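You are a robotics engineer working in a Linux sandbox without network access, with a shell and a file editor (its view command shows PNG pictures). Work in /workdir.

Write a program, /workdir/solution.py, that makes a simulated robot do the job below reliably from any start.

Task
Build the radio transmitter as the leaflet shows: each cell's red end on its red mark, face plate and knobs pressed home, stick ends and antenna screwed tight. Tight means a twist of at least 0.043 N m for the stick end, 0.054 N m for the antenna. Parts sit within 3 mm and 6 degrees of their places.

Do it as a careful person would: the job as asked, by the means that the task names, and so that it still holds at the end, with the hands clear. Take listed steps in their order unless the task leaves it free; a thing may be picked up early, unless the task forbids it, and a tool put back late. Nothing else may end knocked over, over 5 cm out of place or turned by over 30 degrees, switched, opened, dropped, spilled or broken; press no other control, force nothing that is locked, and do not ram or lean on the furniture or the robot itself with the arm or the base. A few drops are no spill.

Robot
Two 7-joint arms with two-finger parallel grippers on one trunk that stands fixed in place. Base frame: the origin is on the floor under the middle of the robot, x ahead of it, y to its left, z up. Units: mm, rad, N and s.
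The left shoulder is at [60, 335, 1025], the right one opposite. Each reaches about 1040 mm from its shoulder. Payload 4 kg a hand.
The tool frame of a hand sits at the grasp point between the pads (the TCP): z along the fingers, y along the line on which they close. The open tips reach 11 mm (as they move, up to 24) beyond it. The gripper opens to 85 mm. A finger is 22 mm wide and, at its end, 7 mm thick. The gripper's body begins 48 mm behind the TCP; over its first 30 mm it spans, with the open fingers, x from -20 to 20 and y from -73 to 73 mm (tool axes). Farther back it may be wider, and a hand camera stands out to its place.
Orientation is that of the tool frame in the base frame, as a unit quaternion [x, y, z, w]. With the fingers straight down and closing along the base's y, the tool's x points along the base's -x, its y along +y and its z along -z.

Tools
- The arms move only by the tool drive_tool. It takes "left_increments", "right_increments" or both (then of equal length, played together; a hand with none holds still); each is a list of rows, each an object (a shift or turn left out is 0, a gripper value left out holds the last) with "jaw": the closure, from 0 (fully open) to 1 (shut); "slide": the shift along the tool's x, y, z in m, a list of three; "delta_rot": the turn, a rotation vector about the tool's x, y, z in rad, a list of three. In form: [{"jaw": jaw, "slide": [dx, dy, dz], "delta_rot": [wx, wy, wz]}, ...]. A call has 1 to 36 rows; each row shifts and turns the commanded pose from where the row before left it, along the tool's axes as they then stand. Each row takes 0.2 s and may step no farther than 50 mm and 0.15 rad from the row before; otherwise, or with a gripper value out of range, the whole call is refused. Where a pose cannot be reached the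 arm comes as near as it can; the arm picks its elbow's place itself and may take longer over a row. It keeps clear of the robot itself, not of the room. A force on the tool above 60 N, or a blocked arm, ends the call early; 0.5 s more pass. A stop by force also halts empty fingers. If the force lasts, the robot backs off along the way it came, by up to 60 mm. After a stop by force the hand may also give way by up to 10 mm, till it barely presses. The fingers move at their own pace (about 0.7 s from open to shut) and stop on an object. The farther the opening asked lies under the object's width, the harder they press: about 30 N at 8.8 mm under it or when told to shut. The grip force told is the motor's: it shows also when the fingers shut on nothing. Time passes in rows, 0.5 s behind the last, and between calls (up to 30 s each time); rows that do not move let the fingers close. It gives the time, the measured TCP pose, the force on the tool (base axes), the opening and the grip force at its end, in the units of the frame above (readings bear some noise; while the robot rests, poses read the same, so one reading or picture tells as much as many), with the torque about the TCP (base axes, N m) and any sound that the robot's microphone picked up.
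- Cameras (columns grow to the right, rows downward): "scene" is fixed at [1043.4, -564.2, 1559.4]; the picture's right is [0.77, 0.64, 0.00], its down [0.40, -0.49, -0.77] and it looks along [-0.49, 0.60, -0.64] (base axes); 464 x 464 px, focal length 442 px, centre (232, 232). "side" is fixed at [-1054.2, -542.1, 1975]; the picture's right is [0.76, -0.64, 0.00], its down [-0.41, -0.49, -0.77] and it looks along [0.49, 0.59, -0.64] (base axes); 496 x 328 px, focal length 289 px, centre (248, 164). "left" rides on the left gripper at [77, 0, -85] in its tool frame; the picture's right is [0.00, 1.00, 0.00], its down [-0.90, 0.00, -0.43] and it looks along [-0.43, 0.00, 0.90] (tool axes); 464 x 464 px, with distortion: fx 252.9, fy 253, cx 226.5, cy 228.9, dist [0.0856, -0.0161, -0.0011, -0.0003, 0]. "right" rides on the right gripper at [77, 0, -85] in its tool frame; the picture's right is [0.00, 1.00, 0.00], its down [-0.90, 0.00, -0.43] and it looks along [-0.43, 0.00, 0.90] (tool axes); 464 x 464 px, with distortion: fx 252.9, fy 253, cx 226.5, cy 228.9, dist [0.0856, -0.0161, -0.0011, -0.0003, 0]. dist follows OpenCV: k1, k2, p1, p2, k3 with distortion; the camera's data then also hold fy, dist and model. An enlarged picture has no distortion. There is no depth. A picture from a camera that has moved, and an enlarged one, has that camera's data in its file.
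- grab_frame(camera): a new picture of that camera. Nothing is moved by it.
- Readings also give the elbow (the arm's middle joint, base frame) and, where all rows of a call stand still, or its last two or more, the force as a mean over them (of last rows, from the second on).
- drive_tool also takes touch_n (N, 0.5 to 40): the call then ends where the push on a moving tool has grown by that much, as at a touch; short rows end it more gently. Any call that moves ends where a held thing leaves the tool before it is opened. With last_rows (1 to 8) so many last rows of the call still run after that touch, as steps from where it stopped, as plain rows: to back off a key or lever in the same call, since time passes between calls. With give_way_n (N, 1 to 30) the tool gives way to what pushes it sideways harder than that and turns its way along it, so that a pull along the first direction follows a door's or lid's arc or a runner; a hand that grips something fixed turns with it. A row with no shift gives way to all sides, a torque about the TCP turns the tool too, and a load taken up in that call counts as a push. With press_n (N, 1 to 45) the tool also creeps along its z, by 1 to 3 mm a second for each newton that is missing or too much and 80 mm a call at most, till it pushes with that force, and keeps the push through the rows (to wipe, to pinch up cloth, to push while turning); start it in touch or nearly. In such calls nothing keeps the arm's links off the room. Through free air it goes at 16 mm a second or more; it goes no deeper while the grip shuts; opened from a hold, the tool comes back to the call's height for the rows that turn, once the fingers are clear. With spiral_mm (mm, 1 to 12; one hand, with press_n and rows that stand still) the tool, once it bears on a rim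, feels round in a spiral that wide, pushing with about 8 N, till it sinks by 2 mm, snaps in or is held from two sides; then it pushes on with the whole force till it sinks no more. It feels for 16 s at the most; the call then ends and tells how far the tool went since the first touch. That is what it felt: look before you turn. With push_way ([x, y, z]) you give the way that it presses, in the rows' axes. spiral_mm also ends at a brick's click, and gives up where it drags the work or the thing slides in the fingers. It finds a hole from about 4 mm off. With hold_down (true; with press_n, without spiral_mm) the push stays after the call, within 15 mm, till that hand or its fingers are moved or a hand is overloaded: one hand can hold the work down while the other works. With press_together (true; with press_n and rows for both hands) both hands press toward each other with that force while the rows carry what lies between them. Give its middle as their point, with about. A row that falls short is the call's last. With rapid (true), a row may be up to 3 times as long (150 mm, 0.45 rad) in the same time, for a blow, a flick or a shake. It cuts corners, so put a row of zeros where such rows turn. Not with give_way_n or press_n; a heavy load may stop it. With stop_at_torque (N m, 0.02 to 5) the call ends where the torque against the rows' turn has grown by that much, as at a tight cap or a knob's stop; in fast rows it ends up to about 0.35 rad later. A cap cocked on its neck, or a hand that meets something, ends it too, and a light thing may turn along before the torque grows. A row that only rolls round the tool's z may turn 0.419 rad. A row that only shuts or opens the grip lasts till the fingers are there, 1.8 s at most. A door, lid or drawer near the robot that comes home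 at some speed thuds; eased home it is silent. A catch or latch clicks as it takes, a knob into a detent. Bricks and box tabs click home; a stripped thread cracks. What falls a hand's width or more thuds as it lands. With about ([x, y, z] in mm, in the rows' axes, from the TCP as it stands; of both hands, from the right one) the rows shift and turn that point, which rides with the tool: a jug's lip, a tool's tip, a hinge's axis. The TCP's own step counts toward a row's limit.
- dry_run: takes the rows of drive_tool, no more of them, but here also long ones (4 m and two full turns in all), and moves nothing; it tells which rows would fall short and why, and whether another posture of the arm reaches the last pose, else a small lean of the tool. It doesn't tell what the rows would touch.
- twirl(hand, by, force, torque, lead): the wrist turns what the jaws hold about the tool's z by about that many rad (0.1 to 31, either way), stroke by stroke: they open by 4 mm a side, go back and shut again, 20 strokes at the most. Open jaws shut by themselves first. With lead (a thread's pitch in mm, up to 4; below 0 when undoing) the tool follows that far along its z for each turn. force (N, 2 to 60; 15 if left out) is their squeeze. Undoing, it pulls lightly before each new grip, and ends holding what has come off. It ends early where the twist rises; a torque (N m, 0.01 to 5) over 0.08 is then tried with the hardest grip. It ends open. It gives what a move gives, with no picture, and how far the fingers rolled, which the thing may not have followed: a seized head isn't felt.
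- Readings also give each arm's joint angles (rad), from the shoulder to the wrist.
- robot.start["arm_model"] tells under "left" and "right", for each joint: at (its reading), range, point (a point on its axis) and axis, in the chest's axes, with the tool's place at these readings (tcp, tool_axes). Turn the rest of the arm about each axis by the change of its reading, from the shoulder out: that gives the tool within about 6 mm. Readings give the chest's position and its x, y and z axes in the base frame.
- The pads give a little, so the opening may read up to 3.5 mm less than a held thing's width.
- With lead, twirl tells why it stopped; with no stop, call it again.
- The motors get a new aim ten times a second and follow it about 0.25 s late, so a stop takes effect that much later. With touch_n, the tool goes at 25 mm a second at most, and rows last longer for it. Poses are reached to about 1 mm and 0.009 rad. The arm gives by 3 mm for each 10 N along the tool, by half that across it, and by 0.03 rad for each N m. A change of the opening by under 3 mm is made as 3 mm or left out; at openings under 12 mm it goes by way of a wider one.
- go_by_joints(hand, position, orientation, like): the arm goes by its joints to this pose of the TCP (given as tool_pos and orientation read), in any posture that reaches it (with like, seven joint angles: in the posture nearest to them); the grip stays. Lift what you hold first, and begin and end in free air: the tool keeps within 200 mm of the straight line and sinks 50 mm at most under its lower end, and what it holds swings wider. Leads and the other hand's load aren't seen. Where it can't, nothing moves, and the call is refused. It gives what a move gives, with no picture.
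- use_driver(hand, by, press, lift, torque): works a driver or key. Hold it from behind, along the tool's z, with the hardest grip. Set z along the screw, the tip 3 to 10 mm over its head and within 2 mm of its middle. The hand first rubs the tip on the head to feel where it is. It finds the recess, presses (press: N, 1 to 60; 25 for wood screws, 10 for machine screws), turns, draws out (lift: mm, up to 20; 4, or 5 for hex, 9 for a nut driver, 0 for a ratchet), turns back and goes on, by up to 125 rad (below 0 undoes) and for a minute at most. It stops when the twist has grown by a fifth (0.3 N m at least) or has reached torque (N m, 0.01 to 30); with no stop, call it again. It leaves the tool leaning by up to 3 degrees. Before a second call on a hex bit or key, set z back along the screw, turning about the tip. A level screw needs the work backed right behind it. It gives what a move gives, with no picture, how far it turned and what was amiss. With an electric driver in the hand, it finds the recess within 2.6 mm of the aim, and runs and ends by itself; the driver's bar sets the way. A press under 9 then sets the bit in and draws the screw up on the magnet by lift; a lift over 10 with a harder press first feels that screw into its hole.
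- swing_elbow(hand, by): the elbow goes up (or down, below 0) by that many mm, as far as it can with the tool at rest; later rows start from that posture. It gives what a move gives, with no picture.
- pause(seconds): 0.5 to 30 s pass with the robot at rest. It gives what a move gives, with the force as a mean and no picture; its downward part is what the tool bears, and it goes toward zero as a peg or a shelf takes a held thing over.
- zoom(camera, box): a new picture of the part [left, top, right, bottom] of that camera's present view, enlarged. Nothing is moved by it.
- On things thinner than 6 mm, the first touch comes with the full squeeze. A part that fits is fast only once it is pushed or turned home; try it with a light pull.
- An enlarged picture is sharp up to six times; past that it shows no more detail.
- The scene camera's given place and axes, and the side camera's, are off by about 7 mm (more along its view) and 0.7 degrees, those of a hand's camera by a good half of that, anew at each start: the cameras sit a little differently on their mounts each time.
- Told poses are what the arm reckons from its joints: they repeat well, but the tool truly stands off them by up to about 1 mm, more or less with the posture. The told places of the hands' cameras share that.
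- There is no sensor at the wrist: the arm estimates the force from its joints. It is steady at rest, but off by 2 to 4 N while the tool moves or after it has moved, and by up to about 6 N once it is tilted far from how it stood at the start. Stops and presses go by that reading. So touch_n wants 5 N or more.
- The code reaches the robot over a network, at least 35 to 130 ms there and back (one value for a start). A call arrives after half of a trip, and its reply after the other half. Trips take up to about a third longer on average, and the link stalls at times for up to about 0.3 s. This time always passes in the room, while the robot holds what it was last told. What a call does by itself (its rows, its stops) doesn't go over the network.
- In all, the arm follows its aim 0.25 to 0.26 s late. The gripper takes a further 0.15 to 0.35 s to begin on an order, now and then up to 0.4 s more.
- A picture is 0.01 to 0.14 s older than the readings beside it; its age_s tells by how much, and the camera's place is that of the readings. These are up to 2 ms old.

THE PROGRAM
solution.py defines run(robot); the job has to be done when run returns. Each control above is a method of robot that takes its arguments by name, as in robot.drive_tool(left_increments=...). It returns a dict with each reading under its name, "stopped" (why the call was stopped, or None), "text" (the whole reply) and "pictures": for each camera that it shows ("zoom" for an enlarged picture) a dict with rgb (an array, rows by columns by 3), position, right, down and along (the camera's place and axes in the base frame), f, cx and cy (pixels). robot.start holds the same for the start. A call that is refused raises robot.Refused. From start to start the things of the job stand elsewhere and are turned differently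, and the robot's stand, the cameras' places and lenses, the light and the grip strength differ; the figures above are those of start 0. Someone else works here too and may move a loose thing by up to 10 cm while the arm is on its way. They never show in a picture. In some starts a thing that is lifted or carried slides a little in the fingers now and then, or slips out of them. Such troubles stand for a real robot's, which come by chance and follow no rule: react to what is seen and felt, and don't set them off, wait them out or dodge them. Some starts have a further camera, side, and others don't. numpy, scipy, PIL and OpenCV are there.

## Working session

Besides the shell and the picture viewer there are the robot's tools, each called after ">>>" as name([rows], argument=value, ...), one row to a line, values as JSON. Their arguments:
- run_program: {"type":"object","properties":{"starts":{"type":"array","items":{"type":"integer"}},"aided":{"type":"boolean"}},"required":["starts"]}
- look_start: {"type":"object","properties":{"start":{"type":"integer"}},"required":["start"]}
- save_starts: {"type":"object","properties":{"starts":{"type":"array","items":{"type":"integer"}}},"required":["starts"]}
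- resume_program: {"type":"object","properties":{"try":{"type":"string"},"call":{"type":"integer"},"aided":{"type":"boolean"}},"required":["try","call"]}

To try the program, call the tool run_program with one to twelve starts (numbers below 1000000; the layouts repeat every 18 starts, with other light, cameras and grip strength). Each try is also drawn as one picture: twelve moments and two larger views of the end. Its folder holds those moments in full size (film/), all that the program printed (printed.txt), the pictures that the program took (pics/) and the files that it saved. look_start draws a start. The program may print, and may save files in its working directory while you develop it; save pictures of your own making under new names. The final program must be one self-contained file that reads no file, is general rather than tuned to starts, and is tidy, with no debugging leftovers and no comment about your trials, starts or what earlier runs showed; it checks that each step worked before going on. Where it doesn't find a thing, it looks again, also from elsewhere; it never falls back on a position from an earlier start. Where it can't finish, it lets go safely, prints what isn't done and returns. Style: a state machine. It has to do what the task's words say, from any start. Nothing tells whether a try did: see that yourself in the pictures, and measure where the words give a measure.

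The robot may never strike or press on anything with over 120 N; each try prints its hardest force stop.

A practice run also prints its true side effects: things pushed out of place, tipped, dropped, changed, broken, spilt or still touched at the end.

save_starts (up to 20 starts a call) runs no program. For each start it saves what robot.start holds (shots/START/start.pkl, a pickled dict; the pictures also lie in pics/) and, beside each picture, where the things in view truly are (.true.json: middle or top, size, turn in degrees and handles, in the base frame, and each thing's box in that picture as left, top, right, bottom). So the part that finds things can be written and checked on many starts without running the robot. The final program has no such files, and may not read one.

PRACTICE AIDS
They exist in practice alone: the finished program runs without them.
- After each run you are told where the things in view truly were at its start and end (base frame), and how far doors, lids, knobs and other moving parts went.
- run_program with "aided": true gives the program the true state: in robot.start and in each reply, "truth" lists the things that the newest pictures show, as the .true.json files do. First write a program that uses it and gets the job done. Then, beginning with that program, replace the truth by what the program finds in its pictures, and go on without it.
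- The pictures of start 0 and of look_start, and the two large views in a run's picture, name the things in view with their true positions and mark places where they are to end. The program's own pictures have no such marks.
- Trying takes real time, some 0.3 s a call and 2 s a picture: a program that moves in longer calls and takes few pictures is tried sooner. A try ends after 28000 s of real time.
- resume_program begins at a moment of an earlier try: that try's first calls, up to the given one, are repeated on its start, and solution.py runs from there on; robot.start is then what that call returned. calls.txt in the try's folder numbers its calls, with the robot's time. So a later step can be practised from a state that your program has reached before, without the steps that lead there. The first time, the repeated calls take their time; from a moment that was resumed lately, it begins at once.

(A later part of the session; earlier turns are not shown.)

```bash
cd /workdir && cat src/b_view.py; cat dev/build.sh dev/wrap.py dev/limit.py dev/ed.py dev/brief.sh; ls; ls runs 2>/dev/null | tail -30
```

```text
# ---------------------------------------------------------------- pictures

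PIXELS = 464
VIEW_SLACK = 0.35  # how far the told places of two pictures may disagree
WOOD = np.array([1.265, 1.0, 0.72])
# weights of red, green and blue; an edge of the shade 'either' may rise or fall
SHADES = {'pale': (0, 0, 1), 'cool': (-1, 0.75, 0), 'dark': (-1, 0, 0), 'either': (0.6, 0.4, 0)}
# hue and its tolerance (degrees), least saturation
COLOURS = {'red': (-2, 17, 0.36), 'orange': (17, 8, 0.5), 'yellow': (47, 13, 0.6), 'green': (125, 40, 0.25),
           'teal': (183, 32, 0.2), 'blue': (227, 25, 0.33)}


def camera_pose(picture):
    u, _, vt = np.linalg.svd(np.c_[picture['right'], picture['down'], picture['along']])
    return frame(u @ vt, picture['position'])


def ramp(values, middle, half):
    return np.clip(0.5 + (values - middle) / (2 * half), 0, 1)


class View:
    """A picture of a hand's camera."""

    def __init__(self, arm, picture):
        self.arm, self.width = arm, arm.width
        self.tool = shift(arm.offset) @ camera_pose(picture) @ inv(arm.told_mount)
        self.rgb = picture['rgb'].astype(np.float32)
        self.f, self.centre = picture['f'], np.array([picture['cx'], picture['cy']]) - 0.5
        self.maps, self.hands = {}, {}

    @property
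    def camera(self):
        return self.tool @ self.arm.mount

    def pixels(self, local):
        return self.f * local[..., :2] / np.maximum(local[..., 2:], 1) + self.centre

    def project(self, points):
        return self.pixels(moved(inv(self.camera), points))

    def ground(self, pixel, height):
        """The point at this height that the pixel shows."""
        ray, eye = self.camera[:3, :3] @ np.r_[(pixel - self.centre) / self.f, 1], self.camera[:3, 3]
        return eye + ray * (height - eye[2]) / ray[2]

    def map(self, name):
        """How much each pixel looks like this: a shade, a colour, or black."""
        if name not in self.maps:
            rgb = cv2.GaussianBlur(self.rgb, (0, 0), 0.7) * self.arm.balance
            if name in SHADES:
                self.maps[name] = rgb @ np.float32(SHADES[name])
            elif name == 'black':
                self.maps[name] = ramp(-rgb.max(2), -0.5, 0.15)
            else:
                hue, saturation, value = cv2.split(cv2.cvtColor(rgb.astype(np.float32), cv2.COLOR_RGB2HSV))
                middle, spread, least = COLOURS[name]
                self.maps[name] = ramp(value, 0.2, 0.08) * ramp(saturation, least, 0.12) \
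                    * ramp(-abs((hue - middle + 180) % 360 - 180), -spread, 0.4 * spread)
        return self.maps[name]

    def read(self, image, pixels):
        return map_coordinates(image, [pixels[..., 1], pixels[..., 0]], order=1, cval=np.nan)

    def colours(self, points):
        return np.stack([self.read(self.rgb[..., i], self.project(points)) for i in range(3)], -1)

    def stencil(self, solids, margin=0):
        """The pixels that these convex solids (in the camera's frame) cover."""
        mask = np.zeros((PIXELS, PIXELS), np.uint8)
        for solid in solids:
            hull = cv2.convexHull(np.clip(self.pixels(solid) * 8, -3e4, 3e4).astype(np.int32))
            cv2.fillConvexPoly(mask, hull, 1, shift=3)
        return cv2.dilate(mask, np.ones((2 * margin + 1,) * 2, np.uint8)).astype(np.float32)

    def hand(self, held=False):
        """The pixels that the hand hides; of a held thing, the fingers' inner faces hide nothing."""
        if held not in self.hands:
            tip, half = tip_length(self.width) - 3.5, self.width / 2
            solids = [corners((10 if held else -11, 11), (half, half + 7), (tip - 35, tip)),
                      corners((-8, 8), (half + 7, half + 13), (tip - 40, tip - 8)),
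                      corners((-18, 18), (half + 1, half + 16), (-70, tip - 44))]
            solids += [solid * [1, -1, 1] for solid in solids] + [corners((-36, 36), (-45, 45), (-95, -64))]
            self.hands[held] = self.stencil([moved(inv(self.arm.mount), solid) for solid in solids], 2)
        return self.hands[held]

    def shows(self, local, held=False):
        """Whether these points (in the camera's frame) are in the picture and not behind the hand."""
        return self.read(self.hand(held), self.pixels(local)) < 0.5

    def edges(self, name, pixels, normals, reach):
        """Where the map drops most along each normal, and whether that is a clear edge."""
        steps = np.arange(-int(reach) - 4, int(reach) + 5)
        across = pixels[:, None] + steps[:, None] * normals[:, None]
        profiles = [self.read(self.map(look), across) for look in (('either', 'pale') if name == 'either' else (name,))]
        drops = np.nan_to_num(-gaussian_filter1d(profiles, 1.0, axis=2, order=1))
        drops = norm(drops, axis=0) if name == 'either' else drops[0]
        peaks = (drops[:, 1:-1] >= drops[:, :-2]) & (drops[:, 1:-1] >= drops[:, 2:]) & (abs(steps[1:-1]) <= reach)
        scores = peaks * drops[:, 1:-1] * np.exp(-(steps[1:-1] / reach) ** 2)
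        best, rows = scores.argmax(1) + 1, np.arange(len(pixels))
        before, peak, after = (drops[rows, best + i] for i in (-1, 0, 1))
        offsets = steps[best] + 0.5 * (before - after) / np.minimum(before - 2 * peak + after, -1e-6)
        clear = (scores.max(1) > 0) & (peak > (0.015 if name in SHADES else 0.06))
        return pixels + offsets[:, None] * normals, clear


# ---------------------------------------------------------------- fitting models to pictures

@dataclass
class Outline:
    """A convex solid, or a flat patch that faces one way, and the map that is high inside of it."""
    points: np.ndarray
    look: str
    facing: np.ndarray = None
    keep: object = lambda points: np.ones(len(points), bool)
    rough: float = 0.2


def stations(loop, count):
    """Evenly spaced places along a closed loop: the side that each lies on, and how far along it."""
    arc = np.r_[0, np.cumsum(norm(np.roll(loop, -1, 0) - loop, axis=1))]
    places = np.interp((np.arange(count) + 0.5) * arc[-1] / count, arc, np.arange(len(arc)))
    return places.astype(int), places[:, None] % 1


def trace(view, outlines, to_camera, shows):
    """Points along the outlines where the view shows them, with their outward normals in the picture.

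    A solid hides the outlines that are listed before it, and the solids of its own look.
    """
    eye, traces = inv(to_camera)[:3, 3], []
    masks = [None if o.facing is not None or len(outlines) == 1 else view.stencil([moved(to_camera, o.points)], 1)
             for o in outlines]
    for i, outline in enumerate(outlines):
        if outline.facing is not None and unit(eye - outline.points.mean(0)) @ outline.facing < 0.3:
            continue
        pixels = view.pixels(moved(to_camera, outline.points))
        order = cv2.convexHull(pixels.astype(np.float32), returnPoints=False)[:, 0]
        sides, shares = stations(pixels[order], int(np.clip(np.ptp(pixels, axis=0).sum() / 3, 16, 80)))
        first, second = order[sides], np.roll(order, -1)[sides]
        points = outline.points[first] * (1 - shares) + outline.points[second] * shares
        normals = unit(pixels[second] - pixels[first]) @ [[0, -1], [1, 0]]
        pixels = view.pixels(moved(to_camera, points))
        shown = shows(view, moved(to_camera, points)) & outline.keep(points)
        for j, mask in enumerate(masks):
            if mask is not None and j != i and (j > i or (outlines[j].look == outline.look and masks[i] is not None)):
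                shown &= view.read(mask, pixels) < 0.5
        if shown.any():
            traces.append((outline, points[shown], pixels[shown], normals[shown]))
    return traces


def align(sights, spread, reaches):
    """Finds the parameters that lay the outlines on the pictures' edges.

    A sight is a view, its outlines, a function from the parameters to their pose before the camera,
    and a test of what is in sight. The parameters are expected within their spread of zero.
    Gives the parameters, and the share of the outlines that lies on an edge.
    """
    x, spread = np.zeros(len(spread)), np.maximum(spread, 1e-4)
    for reach in reaches:
        found = []
        for view, outlines, place, shows in sights:
            traces = trace(view, outlines, place(x), shows)
            if not traces:
                continue
            points, normals = (np.vstack([t[i] for t in traces]) for i in (1, 3))
            scale = view.f / max(moved(place(x), points)[:, 2].mean(), 30)
            edges = [(*view.edges(outline.look, pixels, ways, max(reach * scale, 2)),
                      np.full(len(pixels), max(outline.rough, 0.4 / scale))) for outline, _, pixels, ways in traces]
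            found.append((view, place, points, normals / scale, *map(np.concatenate, zip(*edges))))
        if sum(len(f[2]) for f in found) < 12:
            return x, 0.0

        def misses(y):
            return np.concatenate([((view.pixels(moved(place(y), points)) - edges) * normals).sum(1)
                                   for view, place, points, normals, edges, _, _ in found])

        clear, noise = (np.concatenate([f[i] for f in found]) for i in (5, 6))
        miss = misses(x)
        slopes = np.stack([(misses(x + 0.01 * e) - miss) / 0.01 for e in np.eye(len(x))], 1)
        step = np.zeros(len(x))
        for _ in range(5):
            weights = 0.25 * clear / noise ** 2 / (1 + ((miss + slopes @ step) / np.maximum(reach / 4, noise)) ** 2)
            step = -np.linalg.solve(slopes.T * weights @ slopes + np.diag(spread ** -2.0),
                                    slopes.T * weights @ miss + x / spread ** 2)
        x = x + step
    return x, np.mean(clear & (abs(miss + slopes @ step) < 2.5 * noise))


def fit(views, outlines, pose, spread, reaches=(3, 2, 1, 0.7), axes=np.eye(4), shows=View.shows):
    """The pose near the given one that the views show, and how well it fits (0 to 1).

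    The spread is that of the shifts along and the turns (degrees) about the axes, at the model's middle.
    """
    pivot = frame(axes[:3, :3], at(pose, np.vstack([o.points for o in outlines]).mean(0)))
    rest = inv(pivot) @ pose

    def placer(i, base):
        return lambda x: shift(*x[6 + 2 * i:8 + 2 * i], 0) @ base @ nudge(x[:6]) @ rest

    sights = [(view, outlines, placer(i, inv(view.camera) @ pivot), shows) for i, view in enumerate(views)]
    x, support = align(sights, [*spread] + [VIEW_SLACK * (len(views) > 1)] * 2 * len(views), reaches)
    return pivot @ nudge(x[:6]) @ rest, support


def refit(view, outlines, pose, spread, shows):
    """Like fit, but while that is poor it is begun again from places round the pose."""
    found = fit([view], outlines, pose, spread, shows=shows)
    if found[1] < 0.85:
        for offset in ring(min(1.5 * spread[0], 4), 0, 6):
            other = fit([view], outlines, shift(offset) @ pose, spread, shows=shows)
            found = other if other[1] > found[1] + 0.05 else found
    return found


def agreement(view, patches, to_camera, blur):
    """For many poses of flat patches before the camera: how well each follows the picture's edges."""
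    scores = np.zeros(len(to_camera))
    blur = max(blur * view.f / np.median(to_camera[:, 2, 3]), 1)
    for patch in patches:
        slope = np.dstack(np.gradient(cv2.GaussianBlur(view.map(patch.look), (0, 0), blur))[::-1]) * blur
        slope = np.pad(slope / (norm(slope, axis=2, keepdims=True) + 0.03), ((1, 1), (1, 1), (0, 0)))
        sides, shares = stations(patch.points, 16)
        alongs = (np.roll(patch.points, -1, 0) - patch.points)[sides]
        points = patch.points[sides] + shares * alongs
        for point, along in zip(points[patch.keep(points)], alongs[patch.keep(points)]):
            here, ahead = view.pixels(at(to_camera, point)), view.pixels(at(to_camera, point + unit(along)))
            column, row = np.clip(here + 1.5, 0, PIXELS + 1).astype(int).T
            score = (slope[row, column] * (unit(ahead - here) @ [[0, -1], [1, 0]])).sum(1)
            scores += abs(score) if patch.look == 'either' else score
    return scores


def scatter(pose, xs, ys, zs, turns):
    """The pose, shifted along the base's axes and turned about the vertical in every combination."""
    poses = np.repeat([about(pose[:3, 3], spin(Z, turn)) @ pose for turn in turns], len(xs) * len(ys) * len(zs), 0)
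    poses[:, :3, 3] += np.tile(corners(xs, ys, zs), (len(turns), 1))
    return poses


def search(view, patches, base):
    """Where in the whole view pale and dark patches stand, level and on this height: a score and a pose."""
    def band(image):
        return cv2.GaussianBlur(image, (0, 0), 1) - cv2.GaussianBlur(image, (0, 0), 3)

    height = patches[0].points[0, 2]
    ticks = np.arange(-400, 401, 2.0)
    ground = view.ground(view.centre, base + height) + np.dstack(np.meshgrid(ticks, ticks, 0))
    pixels = view.project(ground)
    image = np.tanh(band(np.nan_to_num(view.read(view.map('pale'), pixels), nan=0.6)) / 0.04)
    image = np.float32(image * (view.read(view.hand(), pixels) < 0.5))
    best = (-np.inf, None)
    for yaw in range(0, 360, 4):
        template = np.full((121, 121), patches[0].look == 'dark', np.float32)
        for patch in patches:
            cells = (moved(spin(Z, yaw), patch.points)[:, :2] / 2 + 60) * 8
            cv2.fillConvexPoly(template, cells.astype(np.int32), float(patch.look == 'pale'), shift=3)
        template = band(template)
        _, score, _, (column, row) = cv2.minMaxLoc(cv2.matchTemplate(image, template / abs(template).sum(), cv2.TM_CCORR))
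        if score > best[0]:
            best = (score, shift(ground[row + 60, column + 60] - height * Z) @ spin(Z, yaw))
    return best


#!/bin/sh
cd /workdir; if [ "$1" = final ]; then cat src/*.py > solution.py; else cat src/*.py dev/wrap.py $1 > solution.py; fi; python -m py_compile solution.py && wc -l solution.py


# ================= dev only
import pickle, time, traceback
np.set_printoptions(precision=1, suppress=True, linewidth=220)
class Dev:
    log=None; time=0; truth=[]; hook=None; calls=0; replay=False
def L(*a):
    print(*a, file=Dev.log, flush=True)
def D(p): return '%s y%.1f t%.1f'%(p[:3,3],np.degrees(np.arctan2(p[1,0],p[0,0])),angle_between(p[:3,2],Z))
def TR(kind,point):
    c=[t for t in Dev.truth or [] if kind.name in t['name']]
    if not c: return ''
    t=min(c,key=lambda t:norm(t['centre']-point)); return 'TRUE d%s y%.0f t%.0f'%(point-t['centre'],t['yaw'],t['tilt'])
class Recorder:
    def __init__(s,robot):
        s.r=robot; s.Refused=robot.Refused; s.start=robot.start; s.f=None if Dev.replay else open('rec.pkl','wb')
        if s.f: pickle.dump(dict(robot.start),s.f)
    def __getattr__(s,name):
        def call(**kw):
            Dev.calls+=1
            try: r=getattr(s.r,name)(**kw)
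            except s.Refused as e:
                if s.f: pickle.dump((name,str(e)),s.f); s.f.flush()
                raise
            if s.f:
                q=dict(r); q['pictures']={k:dict(p,rgb=cv2.imencode('.png',p['rgb'])[1]) for k,p in (r.get('pictures') or {}).items()}
                pickle.dump((name,q),s.f); s.f.flush()
            Dev.time=r.get('time',Dev.time)
            if r.get('truth'): Dev.truth=r['truth']
            Dev.last=r
            return r
        return call
def wrap(owner,name,after):
    f=owner[name] if isinstance(owner,dict) else getattr(owner,name)
    def g(*a,**k):
        r=f(*a,**k); after(r,*a,**k); return r
    if isinstance(owner,dict): owner[name]=g
    else: setattr(owner,name,g)
def state_logger(name):
    f=getattr(Job,name)
    def g(s):
        L('%s #%d t%.0f %s'%(name.upper(),Dev.calls,Dev.time,s.step.kind.name if s.step.kind else ''))
        try: return f(s)
        except Setback as e: L('  SETBACK',e); raise
        except Exception as e: L('  ERROR',traceback.format_exc()); raise
    setattr(Job,name,g)
for _s in State:
    if _s is not State.DONE: state_logger(_s.name.lower())
_follow=Arm.follow
def follow(s,steps,**o):
    goal=([p for p in steps if np.ndim(p)] or [s.aim])[-1]; h=s.heard
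    try: return _follow(s,steps,**o)
    finally:
        r=Dev.last; ex=[l for l in r['text'].split('\n') if l and not l.startswith(('left_','right_','time','chest','left joints','right joints'))]
        L('    .%s n%d %s e%s a%.1f F%s w%.1f %s %s'%(s.side[0],len(steps),s.pose[:3,3],(s.pose-goal)[:3,3],np.degrees(norm(turn_of(inv(goal)@s.pose))),np.array(r.get(s.side+'_ft_force')),s.width,' '.join('%s=%s'%(k[:5],v) for k,v in o.items() if k!='push_way'),' | '.join(e[:70] if 'commanded pose now' in e else e[:200] for e in ex)))
Arm.follow=follow
wrap(Arm,'jump',lambda r,s,*g:L('    .%s JUMP %s'%(s.side[0],s.pose[:3,3])))
G=globals()
def after_fit(r,views,outlines,pose,spread,*a,depth=2,**k):
    import sys
    who=sys._getframe(depth).f_code.co_name
    if who in('pick','locate_case','seated','attempt','flute_pattern','find_plate'):
        c=np.vstack([o.points for o in outlines]).mean(0); kind=[q for q in SMALL_KINDS+(PLATE,) if q.outlines is outlines]
        L('   fit %s %s sup %.2f d%s r%s'%(who,kind[0].name if kind else 'case',r[1],at(r[0],c)-at(pose,c),np.degrees(turn_of(r[0]@inv(pose)))),TR(kind[0],at(r[0],kind[0].middle)) if kind else '')
        if Dev.hook: Dev.hook(who,views,outlines,r[0],k.get('shows',View.shows),r[1])
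wrap(G,'fit',after_fit)
wrap(G,'refit',lambda r,view,outlines,pose,spread,shows:after_fit(r,[view],outlines,pose,spread,shows=shows,depth=3))
def after_ways(r,s,views,kind,*a):
    kind=getattr(kind,'kind',kind)
    L('   ways',kind.name,len(views),' ; '.join('%.2f %s'%(sc,D(shift(t.middle)@frame(t.pose[:3,:3],0))) for sc,t in r),TR(kind,r[0][1].middle))
    if Dev.hook: Dev.hook('ways',views,kind.outlines,r[0][1].pose,View.shows,r[0][0])
wrap(Bench,'weigh',after_ways)
wrap(G,'next_move',lambda m,*a:L('   move %s %s w%d gap%.1f c%.1f seat=%s lean %.0f>%.0f take%s put%s'%(m.thing.kind.name,m.arm.side,m.width,m.gap,m.cost,m.to_seat,angle_between(m.take[:3,2],-Z),angle_between(m.put[:3,2],-Z),m.take[:3,3],m.put[:3,3])))
wrap(G,'fit_mount_and_case',lambda r,arm,f,v,g:L('   mount',arm.side,len(v),(inv(arm.told_mount)@arm.mount)[:3,3],np.degrees(turn_of(inv(arm.told_mount)@arm.mount)),'case',D(r),'bal',1/arm.balance))
wrap(Planner,'margins',lambda r,s,tools,*a:np.ndim(tools)==2 and L('   margins rise %.1f room %.1f'%r))
wrap(G,'red_ends',lambda r,*a:L('   red',r))
def after_pattern(r,*a):
    L('   pattern corr %.2f peak %d'%(r@getattr(Dev,'pat',r),round(abs(np.fft.rfft(r,2000))[20:].argmax()*2*np.pi/2000/(1.8/99)+20*2*np.pi/2000/(1.8/99)))); Dev.pat=r
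wrap(G,'flute_pattern',after_pattern)
_run=run
def run(robot):
    Dev.log=Dev.log or open('log.txt','w'); t0=time.time()
    try: _run(Recorder(robot))
    finally: L('END t%.0f calls %d real %.0f cpu %.0f'%(Dev.time,Dev.calls,time.time()-t0,time.process_time()))
_rec=Job.recover
def recover(s):
    Dev.n=getattr(Dev,'n',0)+1
    if Dev.n>7: raise SystemError('dev limit')
    return _rec(s)
Job.recover=recover
def sub(f,a,b,n=1):
    import glob
    f=glob.glob('/workdir/src/%s_*.py'%f)[0] if len(f)==1 else f
    s=open(f).read(); assert s.count(a)>=1,(f,a); assert n==0 or s.count(a)==n,(f,a,s.count(a)); open(f,'w').write(s.replace(a,b))
#!/bin/sh
# brief.sh RUN : condensed log
grep -v '^    \.' /workdir/runs/$1/log.txt | awk '/fit attempt/{n++; if(n>1) next} !/fit attempt/{if(n>1) print "   (+" n-1 " attempts)"; n=0} {print}' | cut -c1-${2:-170}
__pycache__
bench
dev
pics
runs
shots
solution.py
src
src_v1
start0
v
018_start27
018_start29
018_start31
019_start5
020_start0
021_start0
022_start1
022_start10
022_start11
022_start12
022_start2
022_start3
022_start4
022_start5
022_start6
022_start7
022_start8
022_start9
023_start41
023_start42
023_start43
023_start44
023_start45
023_start46
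023_start47
023_start48
023_start49
023_start51
023_start52
023_start53
```

```bash
cd /workdir && cat dev/tr.py dev/rep.py; grep -n 'face plate' runs/023_start47/log.txt | head -40; 
```

```text
import pickle,glob,sys,re
run,lo,hi,pat=sys.argv[1],int(sys.argv[2]),int(sys.argv[3]),sys.argv[4]
f=open(glob.glob('/workdir/runs/'+run)[0]+'/rec.pkl','rb'); pickle.load(f); n=0
while n<hi:
    try: name,r=pickle.load(f)
    except EOFError: break
    n+=1
    if n<lo: continue
    if isinstance(r,str): print(n,name,r); continue
    s=sys.argv[5] if len(sys.argv)>5 else 'left'
    ex=[l for l in r['text'].split('\n') if l and not l.startswith(('left_','right_','time','chest','left joints','right joints'))]
    print(n,name[:6],r.get('time'),r.get(s+'_tool_pos'),r.get(s+'_ft_force'),r.get(s+'_moment'),r.get(s+'_width'),' '.join(ex)[:70] if name!='zoom' else '',[(t['centre'],t['yaw'],t['tilt'],t['foot_top_z']) for t in r.get('truth') or [] if re.search(pat,t['name'])])
import sys,pickle,glob
f=open(glob.glob('/workdir/runs/'+sys.argv[1])[0]+'/rec.pkl','rb'); pickle.load(f); lo,hi=int(sys.argv[2]),int(sys.argv[3])
for n in range(1,hi+1):
    name,r=pickle.load(f)
    if n>=lo: print(n,name,r if isinstance(r,str) else ' | '.join(l for l in r['text'].split('\n') if not any(k in l for k in sys.argv[4:]+['chest','elbow'])))
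27:   fit find_plate face plate sup 1.00 d[ 0.7 -0.3  0.1] r[ 0.1  1.  -0.1] TRUE d[ 0.9 -0.2  0.9] y-90 t0
283:INSPECT #234 t405 face plate
287:   ways face plate 2 0.99 [711.1 249.7 775.3] y-0.1 t0.3 TRUE d[ 1.1 -0.3  1.3] y-90 t0
288:PLAN #239 t414 face plate
289:   move face plate left w14 gap5.0 c0.3 seat=True lean 13>13 take[710.8 249.6 798.1] put[684.6  44.1 817.3]
290:PICK #239 t414 face plate
294:   fit pick face plate sup 1.00 d[-0.1  0.1  0.1] r[-0.2  0.2 -0. ] TRUE d[ 1.  -0.2  1.5] y-90 t0
299:CARRY #247 t428 face plate
301:   fit attempt face plate sup 0.94 d[-2.   0.   0.1] r[ 0.1  0.2 -0. ] TRUE d[ 0.7 -0.3  1.1] y-90 t1
304:INSERT #250 t432 face plate
319:PRESS #264 t454 face plate
328:CHECK #272 t467 face plate
330:   fit seated face plate sup 1.00 d[2.8 0.8 1.9] r[0.1 0.3 0.2] TRUE d[1.7 0.5 0.4] y-90 t0
331:  SETBACK the face plate does not seem to be in its place
332:RECOVER #274 t470 face plate
333:CHOOSE #274 t470 face plate
334:REVIEW #274 t470 face plate
343:CHOOSE #276 t472 face plate
358:   fit find_plate face plate sup 1.00 d[ 0.5 -1.4 -2. ] r[0.1 0.3 0.2] TRUE d[ 0.9 -0.   0.5] y-90 t0
```

```bash
cd /workdir && for s in 41 42 43 44 45 46 47 48 49 51 52 53; do echo == $s; awk '/^INSERT.*face plate/{p=1} /^CHECK.*face plate/{p=0} p' runs/023_start$s/log.txt | cut -c1-230 | head -24; done | head -190
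```

```text
== 41
INSERT #400 t567 face plate
    .l n2 [682.   44.7 835.2] e[-0.   0.4  0.1] a0.3 F[-0.9  0.7 -0.2] w14.1  
    .l n14 [683.3  44.2 818.6] e[ 1.3 -0.1  3. ] a0.3 F[-0.4  1.3  4. ] w14.1 touch=6 
    .l n5 [683.6  44.  818.3] e[ 1.1 -0.2  1.5] a0.3 F[-3.2  2.6 15. ] w14.1 press=16 
    .l JUMP [683.5  44.1 818.6]
    .l n5 [683.7  43.9 817.3] e[ 0.1 -0.1 -1. ] a0.1 F[-9.   3.7 18.9] w14.1 press=22 heard: snap
    .l JUMP [683.6  43.9 817.4]
    .l n1 [683.6  43.9 817.3] e[-0.1  0.   0. ] a0.0 F[-0.2 -0.2  0.1] w18.3  
    .l n3 [683.6  43.2 850.8] e[-0.1 -0.7  0.5] a0.0 F[0.5 0.7 0.9] w18.3  
== 42
INSERT #285 t413 face plate
    .l n2 [683.9  46.5 835.6] e[-0.2  0.2 -0.8] a0.2 F[1.7 2.4 0.4] w13.9  
    .l n13 [684.8  46.2 819.8] e[ 0.7 -0.1  2.9] a0.2 F[-0.7  2.   2.5] w13.9 touch=6 
    .l n5 [685.4  45.8 819.5] e[ 1.  -0.4  1.5] a0.4 F[-2.8  3.  14.9] w13.9 press=16 
    .l JUMP [685.4  46.1 819.8]
    .l n5 [685.   46.  818.5] e[-0.4  0.2 -1. ] a0.2 F[-8.4  6.7 20.9] w13.9 press=22 heard: snap
    .l JUMP [685.   46.  818.5]
    .l n1 [685.   45.9 818.5] e[ 0.  -0.1  0. ] a0.1 F[-0.2  1.4  1.2] w18.4  
    .l n3 [684.9  46.3 851.9] e[-0.1  0.3  0.4] a0.1 F[0.1 1.2 1.2] w18.4  
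== 43
INSERT #279 t491 face plate
    .l n2 [684.8  44.8 835.2] e[ 0.5  0.2 -0.4] a0.3 F[ 2.5 -1.8 -1.9] w14.0  
    .l n1 [684.7  44.7 835.8] e[0.4 0.1 0.2] a0.3 F[ 2.5 -1.8 -1.9] w14.0  
    .l n14 [685.   44.7 819.1] e[0.7 0.1 3. ] a0.3 F[2.2 0.2 1.4] w14.0 touch=6 stopped in row 14 (left hand): the force on the tool changed by as muc
    .l n5 [685.4  44.6 818.7] e[ 0.4 -0.1 -0.4] a0.1 F[-2.6  2.9 15. ] w14.0 press=16 
    .l JUMP [685.2  44.8 819. ]
    .l n5 [685.2  44.8 817.7] e[-0.2  0.2 -1. ] a0.1 F[-4.1  3.5 19.6] w14.0 press=22 heard: snap
    .l JUMP [685.2  44.9 817.7]
    .l n1 [685.1  44.9 817.6] e[-0.1  0.1 -0.1] a0.1 F[3.1 0.1 0.9] w18.4  
    .l n3 [685.   45.  851.2] e[-0.2  0.2  0.5] a0.1 F[ 4.  -1.   0.1] w18.4  
== 44
INSERT #261 t408 face plate
    .l n2 [683.7  44.1 834.8] e[-0.2 -0.4 -0.6] a0.4 F[0.  0.6 0.2] w14.1  
    .l n13 [684.4  44.6 819.3] e[0.5 0.1 3.4] a0.3 F[-0.4  0.9  4.7] w14.1 touch=6 
    .l n5 [684.8  44.5 819. ] e[ 0.7 -0.1  1.7] a0.2 F[-4.8  3.3 15.4] w14.1 press=16 
    .l JUMP [684.6  44.6 819.2]
    .l n5 [684.6  44.9 817.9] e[-0.2  0.4 -1.1] a0.0 F[-7.8  4.6 19.1] w14.1 press=22 heard: snap
    .l JUMP [684.5  44.9 817.9]
    .l n1 [684.5  44.9 817.9] e[-0.1  0.   0. ] a0.0 F[0.3 0.1 2. ] w18.2  
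    .l n3 [684.7  45.1 851.4] e[0.1 0.2 0.5] a0.1 F[-1.5  0.2  2.1] w18.2  
== 45
INSERT #227 t373 face plate
    .l n2 [687.3  46.2 837.2] e[0.5 0.7 0.5] a0.1 F[-1.3  1.3 -0.8] w14.0  
    .l n1 [686.6  45.7 837. ] e[-0.2  0.2  0.3] a0.1 F[-1.2  1.2 -1.1] w14.0  
    .l n14 [686.8  45.4 819.5] e[ 0.  -0.1  2.3] a0.2 F[-3.9  1.5  2.2] w14.0 touch=6 
    .l n5 [687.1  45.1 819.3] e[ 0.3 -0.4  1.2] a0.1 F[-8.7  4.4 15. ] w14.0 press=16 
    .l JUMP [686.8  45.2 819.5]
    .l n5 [686.2  45.3 818.2] e[-0.9  0.2 -1.1] a0.4 F[-10.5   6.3  19.7] w14.0 press=22 heard: snap
    .l JUMP [686.2  45.3 818.3]
    .l n1 [686.3  45.3 818.2] e[0.1 0.  0. ] a0.0 F[-0.5  1.5 -0.2] w18.4  
    .l n3 [686.   45.3 851.8] e[-0.2  0.   0.6] a0.0 F[-0.9 -0.1 -1.6] w18.4  
== 46
INSERT #239 t377 face plate
    .l n2 [682.7  44.5 836.2] e[-0.   0.3  0.1] a0.2 F[ 0.2  1.2 -0.9] w14.0  
    .l n14 [683.2  44.3 819.7] e[0.5 0.1 3.1] a0.3 F[-0.6  1.5  4.1] w14.0 touch=6 
    .l n5 [683.6  44.1 819.5] e[ 0.7 -0.1  1.6] a0.2 F[-2.6  3.3 14.3] w14.0 press=16 
    .l JUMP [683.4  44.  819.8]
    .l n5 [683.5  44.  818.4] e[-0.1 -0.1 -1.1] a0.2 F[-7.8  6.  19.7] w14.0 press=22 heard: snap
    .l JUMP [683.5  44.1 818.4]
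    .l n1 [683.5  44.1 818.4] e[0.  0.1 0. ] a0.1 F[0.4 0.8 0.6] w18.4  
    .l n3 [683.5  43.7 851.1] e[ 0.  -0.3 -0.3] a0.1 F[ 0.4  0.6 -0.8] w18.4  
== 47
INSERT #250 t432 face plate
    .l n2 [687.1  44.3 835.4] e[ 0.5  0.6 -0.3] a0.1 F[-0.3  0.7 -0.3] w14.1  
    .l n1 [686.   43.7 835.1] e[-0.6 -0.  -0.6] a0.1 F[-0.1  1.   0. ] w14.1  
    .l n1 [686.4  43.7 836.2] e[-0.2 -0.   0.5] a0.1 F[ 0.   1.  -0.1] w14.1  
    .l n14 [687.3  43.2 832.4] e[ 0.7 -0.5 16.2] a0.2 F[0.2 0.4 1.1] w14.1 touch=6 stopped in row 8 (left hand): the force on the tool changed by as much
    .l n5 [687.2  43.2 832.4] e[-0.1  0.   0. ] a0.3 F[-0.4  0.9  6.8] w14.1 press=8 
    .l JUMP [687.2  43.2 832.4]
    .l n5 [685.1  45.8 819. ] e[ -2.1   2.6 -13.4] a1.2 F[-0.7  1.2  2.5] w14.1 press=12 spira=4 the left tool went since the first touch: [-2.4, 2.8, -13.6] | stopped in row 5 (left hand): it sank and bears again, or is held from
    .l JUMP [685.   45.5 819. ]
    .l n5 [685.3  45.3 818.7] e[ 0.2 -0.5 -0.3] a0.1 F[-5.2  3.9 15.4] w14.1 press=16 
    .l JUMP [685.2  45.3 818.9]
    .l n5 [686.5  44.8 818.6] e[ 1.2 -0.5 -0.1] a0.4 F[-5.5  3.6 20.3] w14.1 press=22 
    .l JUMP [686.3  44.9 818.8]
    .l n1 [686.2  44.9 817.7] e[-0.3  0.1 -0.9] a0.0 F[0.1 0.2 1.5] w18.2  heard: snap
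    .l n3 [686.5  44.3 850.7] e[ 0.1 -0.5 -0.5] a0.1 F[ 0.4 -0.3 -0.7] w18.2  
PRESS #264 t454 face plate
    .l n4 [690.8  44.1 846.9] e[-0.6  0.4  0.2] a0.3 F[ 0.3 -0.2  0.2] w10.3  
    .l n1 [690.8  44.1 846.9] e[-0.3  0.2  0.1] a0.2 F[ 0.2 -0.3  0.2] w0.0  
    .l n11 [692.   43.9 832. ] e[0.6 0.2 6.3] a0.3 F[-0.4  1.2  1.8] w0.0 touch=6 stopped in row 11 (left hand): the force on the tool changed by as muc
    .l n5 [692.4  43.5 831.9] e[ 0.4 -0.4 -0.1] a0.2 F[-10.7   6.9  25.9] w0.0 press=26 
    .l JUMP [692.5  43.5 832.1]
    .l n5 [692.4  43.5 831.8] e[ 0.   0.  -0.1] a0.2 F[-13.8   8.5  33.7] w0.0 press=36 
    .l JUMP [692.3  43.5 832.1]
    .l n3 [691.   43.6 855.5] e[-0.4 -0.1 -0.2] a0.2 F[-0.2  0.9  1.3] w0.0  
== 48
INSERT #251 t378 face plate
    .l n2 [686.3 -52.8 835.5] e[ 0.4  0.2 -0.4] a0.3 F[ 2.5 -1.1 -0.2] w14.0  
    .l n13 [685.5 -52.8 819.3] e[-0.4  0.2  2.9] a0.2 F[3.  0.9 3.6] w14.0 touch=6 
    .l n5 [686.  -53.  819.1] e[ 0.3 -0.1  1.5] a0.2 F[ 0.3  2.4 14.6] w14.0 press=16 
    .l JUMP [686.  -52.9 819.3]
    .l n5 [686.4 -53.2 818.1] e[ 0.4 -0.2 -1. ] a0.1 F[-3.8  4.3 20.1] w14.0 press=22 heard: snap
    .l JUMP [686.4 -53.2 818.1]
    .l n1 [686.4 -53.3 818.1] e[ 0.  -0.1  0. ] a0.0 F[2.3 0.  0.9] w18.4  
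    .l n3 [686.3 -53.1 851.5] e[-0.1  0.1  0.4] a0.0 F[ 1.2 -0.2 -1.1] w18.4  
== 49
INSERT #223 t355 face plate
    .l n2 [685.6  -4.8 835.6] e[ 0.2 -0.  -0.2] a0.3 F[-0.4  0.7 -1.7] w14.1  
    .l n13 [685.9  -4.9 819.4] e[ 0.5 -0.1  3.1] a0.3 F[-0.1  1.1  1.8] w14.1 touch=6 stopped in row 13 (left hand): the force on the tool changed by as muc
    .l n5 [686.1  -5.1 818.9] e[ 0.2 -0.2 -0.5] a0.3 F[-3.7  2.5 14.3] w14.1 press=16 
    .l JUMP [686.   -5.  819.2]
    .l n5 [685.6  -5.  817.7] e[-0.5  0.1 -1.2] a0.1 F[-8.3  5.7 18.9] w14.1 press=22 heard: snap
    .l JUMP [685.6  -5.  817.8]
    .l n1 [685.7  -5.  817.7] e[0.1 0.  0. ] a0.0 F[ 0.7 -0.6  0.1] w18.1  
    .l n3 [685.6  -5.5 850.4] e[-0.  -0.5 -0.3] a0.0 F[0.8 0.9 0.1] w18.1  
== 51
INSERT #231 t375 face plate
    .l n2 [688.7  44.9 838.1] e[ 0.2 -0.1  0.8] a0.4 F[-0.5  0.8 -0.9] w14.0  
    .l n14 [689.6  44.7 834.3] e[ 1.1 -0.3 16.5] a0.3 F[ 1.  -0.1 -1.5] w14.0 touch=6 stopped in row 7 (left hand): the force on the tool changed by as much
    .l n5 [689.6  44.6 834.3] e[ 0.  -0.1  0. ] a0.2 F[0.8 0.6 6.5] w14.0 press=8 
    .l JUMP [689.6  44.6 834.3]
    .l n5 [685.   45.7 827.4] e[-4.6  1.1 -6.9] a3.1 F[-1.2 -1.6  0. ] w14.0 press=12 spira=4 the left tool went since the first touch: [-4.9, 1.4, -6.9] | stopped in row 5 (left hand): it sank and bears again, or is held from two
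    .l JUMP [685.1  45.7 827.6]
    .l n2 [685.3  45.7 843. ] e[0.3 0.  0.6] a0.2 F[ 0.   0.2 -0.8] w14.0  
  SETBACK the face plate does not go in
RECOVER #238 t387 face plate
    .l n1 [685.1  46.  842.3] e[-0.   0.3 -0.3] a0.1 F[-0.3  0.3 -1.1] w14.0  
    .l n8 [710.4 251.  831.9] e[-0.4  1.  -0.2] a0.5 F[-0.1  0.5 -2.6] w14.0  
    .l n6 [710.5 249.9 809.1] e[-0.3 -0.1 -0. ] a0.2 F[-0.1 -0.2 -2.7] w14.0 touch=7 
    .l n8 [710.9 249.9 800.1] e[ 0.1 -0.1  2. ] a0.6 F[-1.2 -0.3  0.7] w14.0 touch=5 
    .l n1 [710.8 249.8 798.4] e[-0.1 -0.2 -0.5] a0.4 F[-1.9  0.  -0.1] w24.4  
    .l n3 [710.  250.  831.6] e[-0.8  0.1 -0.1] a0.2 F[ 1.2  1.  -1.5] w24.4  
CHOOSE #244 t396 face plate
REVIEW #244 t396 face plate
    .l n11 [647.5 111.6 966.1] e[-0.7 -0.9  0.3] a0.4 F[ 0.2 -0.6 -1.4] w84.8  
   fit locate_case case sup 0.94 d[-0.3  0.3  0.3] r[ 0.  0. -0.] 
   fit seated radio module sup 0.96 d[ 0.8  0.  -0.4] r[ 0.5  0.2 -0. ] TRUE d[1.3 0.4 1. ] y90 t0
   fit seated stick gimbal sup 0.94 d[-0.2 -0.4 -0.2] r[-0.3 -1.2  0.1] TRUE d[1.3 0.9 0.8] y-90 t0
   fit seated stick gimbal sup 0.94 d[-0.   0.4  0.1] r[-0.2 -0.7 -0.1] TRUE d[1.3 0.7 1. ] y-90 t0
   fit seated cell sup 0.84 d[0.5 0.6 0.3] r[-0.  -0.   0.3] TRUE d[0.5 1.7 1. ] y-90 t11
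== 52
INSERT #224 t376 face plate
    .l n2 [688.4  44.9 835.5] e[ 0.9 -0.3  0. ] a0.3 F[ 0.5 -1.9 -1.8] w14.0  
    .l n1 [687.9  44.9 835.9] e[ 0.4 -0.3  0.4] a0.2 F[ 1.3 -1.2 -0.8] w14.0  
    .l n1 [687.   45.8 835.3] e[-0.5  0.6 -0.2] a0.2 F[-0.8 -2.  -0.8] w14.0  
    .l n13 [686.7  45.  819.2] e[-0.8 -0.2  3.2] a0.3 F[ 0.7 -2.3  2. ] w14.0 touch=6 stopped in row 13 (left hand): the force on the tool changed by as muc
    .l n5 [687.1  44.8 819. ] e[ 0.4 -0.2 -0.2] a0.1 F[-4.5 -0.5 14.5] w14.0 press=16 
    .l JUMP [686.8  44.8 819.2]
    .l n5 [686.4  44.6 818. ] e[-0.7 -0.2 -1. ] a0.2 F[-8.6  2.  18.2] w14.0 press=22 heard: snap
    .l JUMP [686.4  44.7 818. ]
    .l n1 [686.4  44.7 818.1] e[0.  0.1 0.1] a0.0 F[-0.4 -2.4 -0.3] w18.4  
    .l n3 [686.3  44.5 850.1] e[-0.1 -0.1 -0.9] a0.0 F[ 0.3 -1.1 -1.9] w18.4  
== 53
INSERT #221 t371 face plate
    .l n2 [682.1  93.9 835.1] e[-0.5 -0.3 -1.1] a0.2 F[-0.2 -0.3 -0.3] w14.0  
    .l n1 [683.2  94.3 836.1] e[ 0.6  0.1 -0.1] a0.2 F[-1.7  0.1 -0.1] w14.0  
    .l n1 [682.4  93.5 836.6] e[-0.2 -0.7  0.4] a0.1 F[-2.3 -1.4 -0.1] w14.0  
    .l n14 [682.9  94.6 819.7] e[0.3 0.4 3. ] a0.3 F[-1.8  1.3  2.1] w14.0 touch=6 stopped in row 14 (left hand): the force on the tool changed by as muc
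    .l n5 [683.3  94.5 819.5] e[ 0.4 -0.1 -0.2] a0.1 F[-4.8  3.  14.8] w14.0 press=16 
    .l JUMP [683.3  94.7 819.7]
    .l n5 [683.8  94.7 819. ] e[ 0.5  0.2 -0.5] a0.1 F[-9.   4.2 20.3] w14.0 press=22 
    .l JUMP [683.4  94.8 819.4]
    .l n1 [683.4  94.7 818.6] e[-0.4  0.  -0.4] a0.0 F[-1.6 -0.7  1.2] w18.5  heard: snap
    .l n3 [683.4  94.4 851.7] e[-0.2 -0.3 -0.1] a0.0 F[-1.   0.  -0.5] w18.5  
PRESS #231 t385 face plate
    .l n5 [687.   93.9 845.1] e[-0.  -0.2 -0.4] a0.2 F[-1.3 -0.2  0.5] w10.4  
    .l n1 [687.  94. 845.] e[-0.  -0.  -0.4] a0.1 F[-1.1 -0.2  0.4] w0.0  
    .l n11 [687.2  94.6 830.5] e[0.2 0.5 6. ] a0.2 F[-2.6 -0.8  2.7] w0.0 touch=6 stopped in row 11 (left hand): the force on the tool changed by as muc
    .l n5 [687.4  94.5 830.4] e[ 0.2 -0.1 -0.1] a0.3 F[-11.4   3.2  25.9] w0.0 press=26 
    .l JUMP [687.4  94.5 830.5]
    .l n5 [687.5  94.5 830.4] e[0.1 0.  0. ] a0.2 F[-14.5   4.8  35.1] w0.0 press=36 
    .l JUMP [687.6  94.4 830.5]
    .l n3 [686.7  94.2 854. ] e[-0.3  0.1 -0.5] a0.3 F[-2.1 -1.1 -0.7] w0.0  
```

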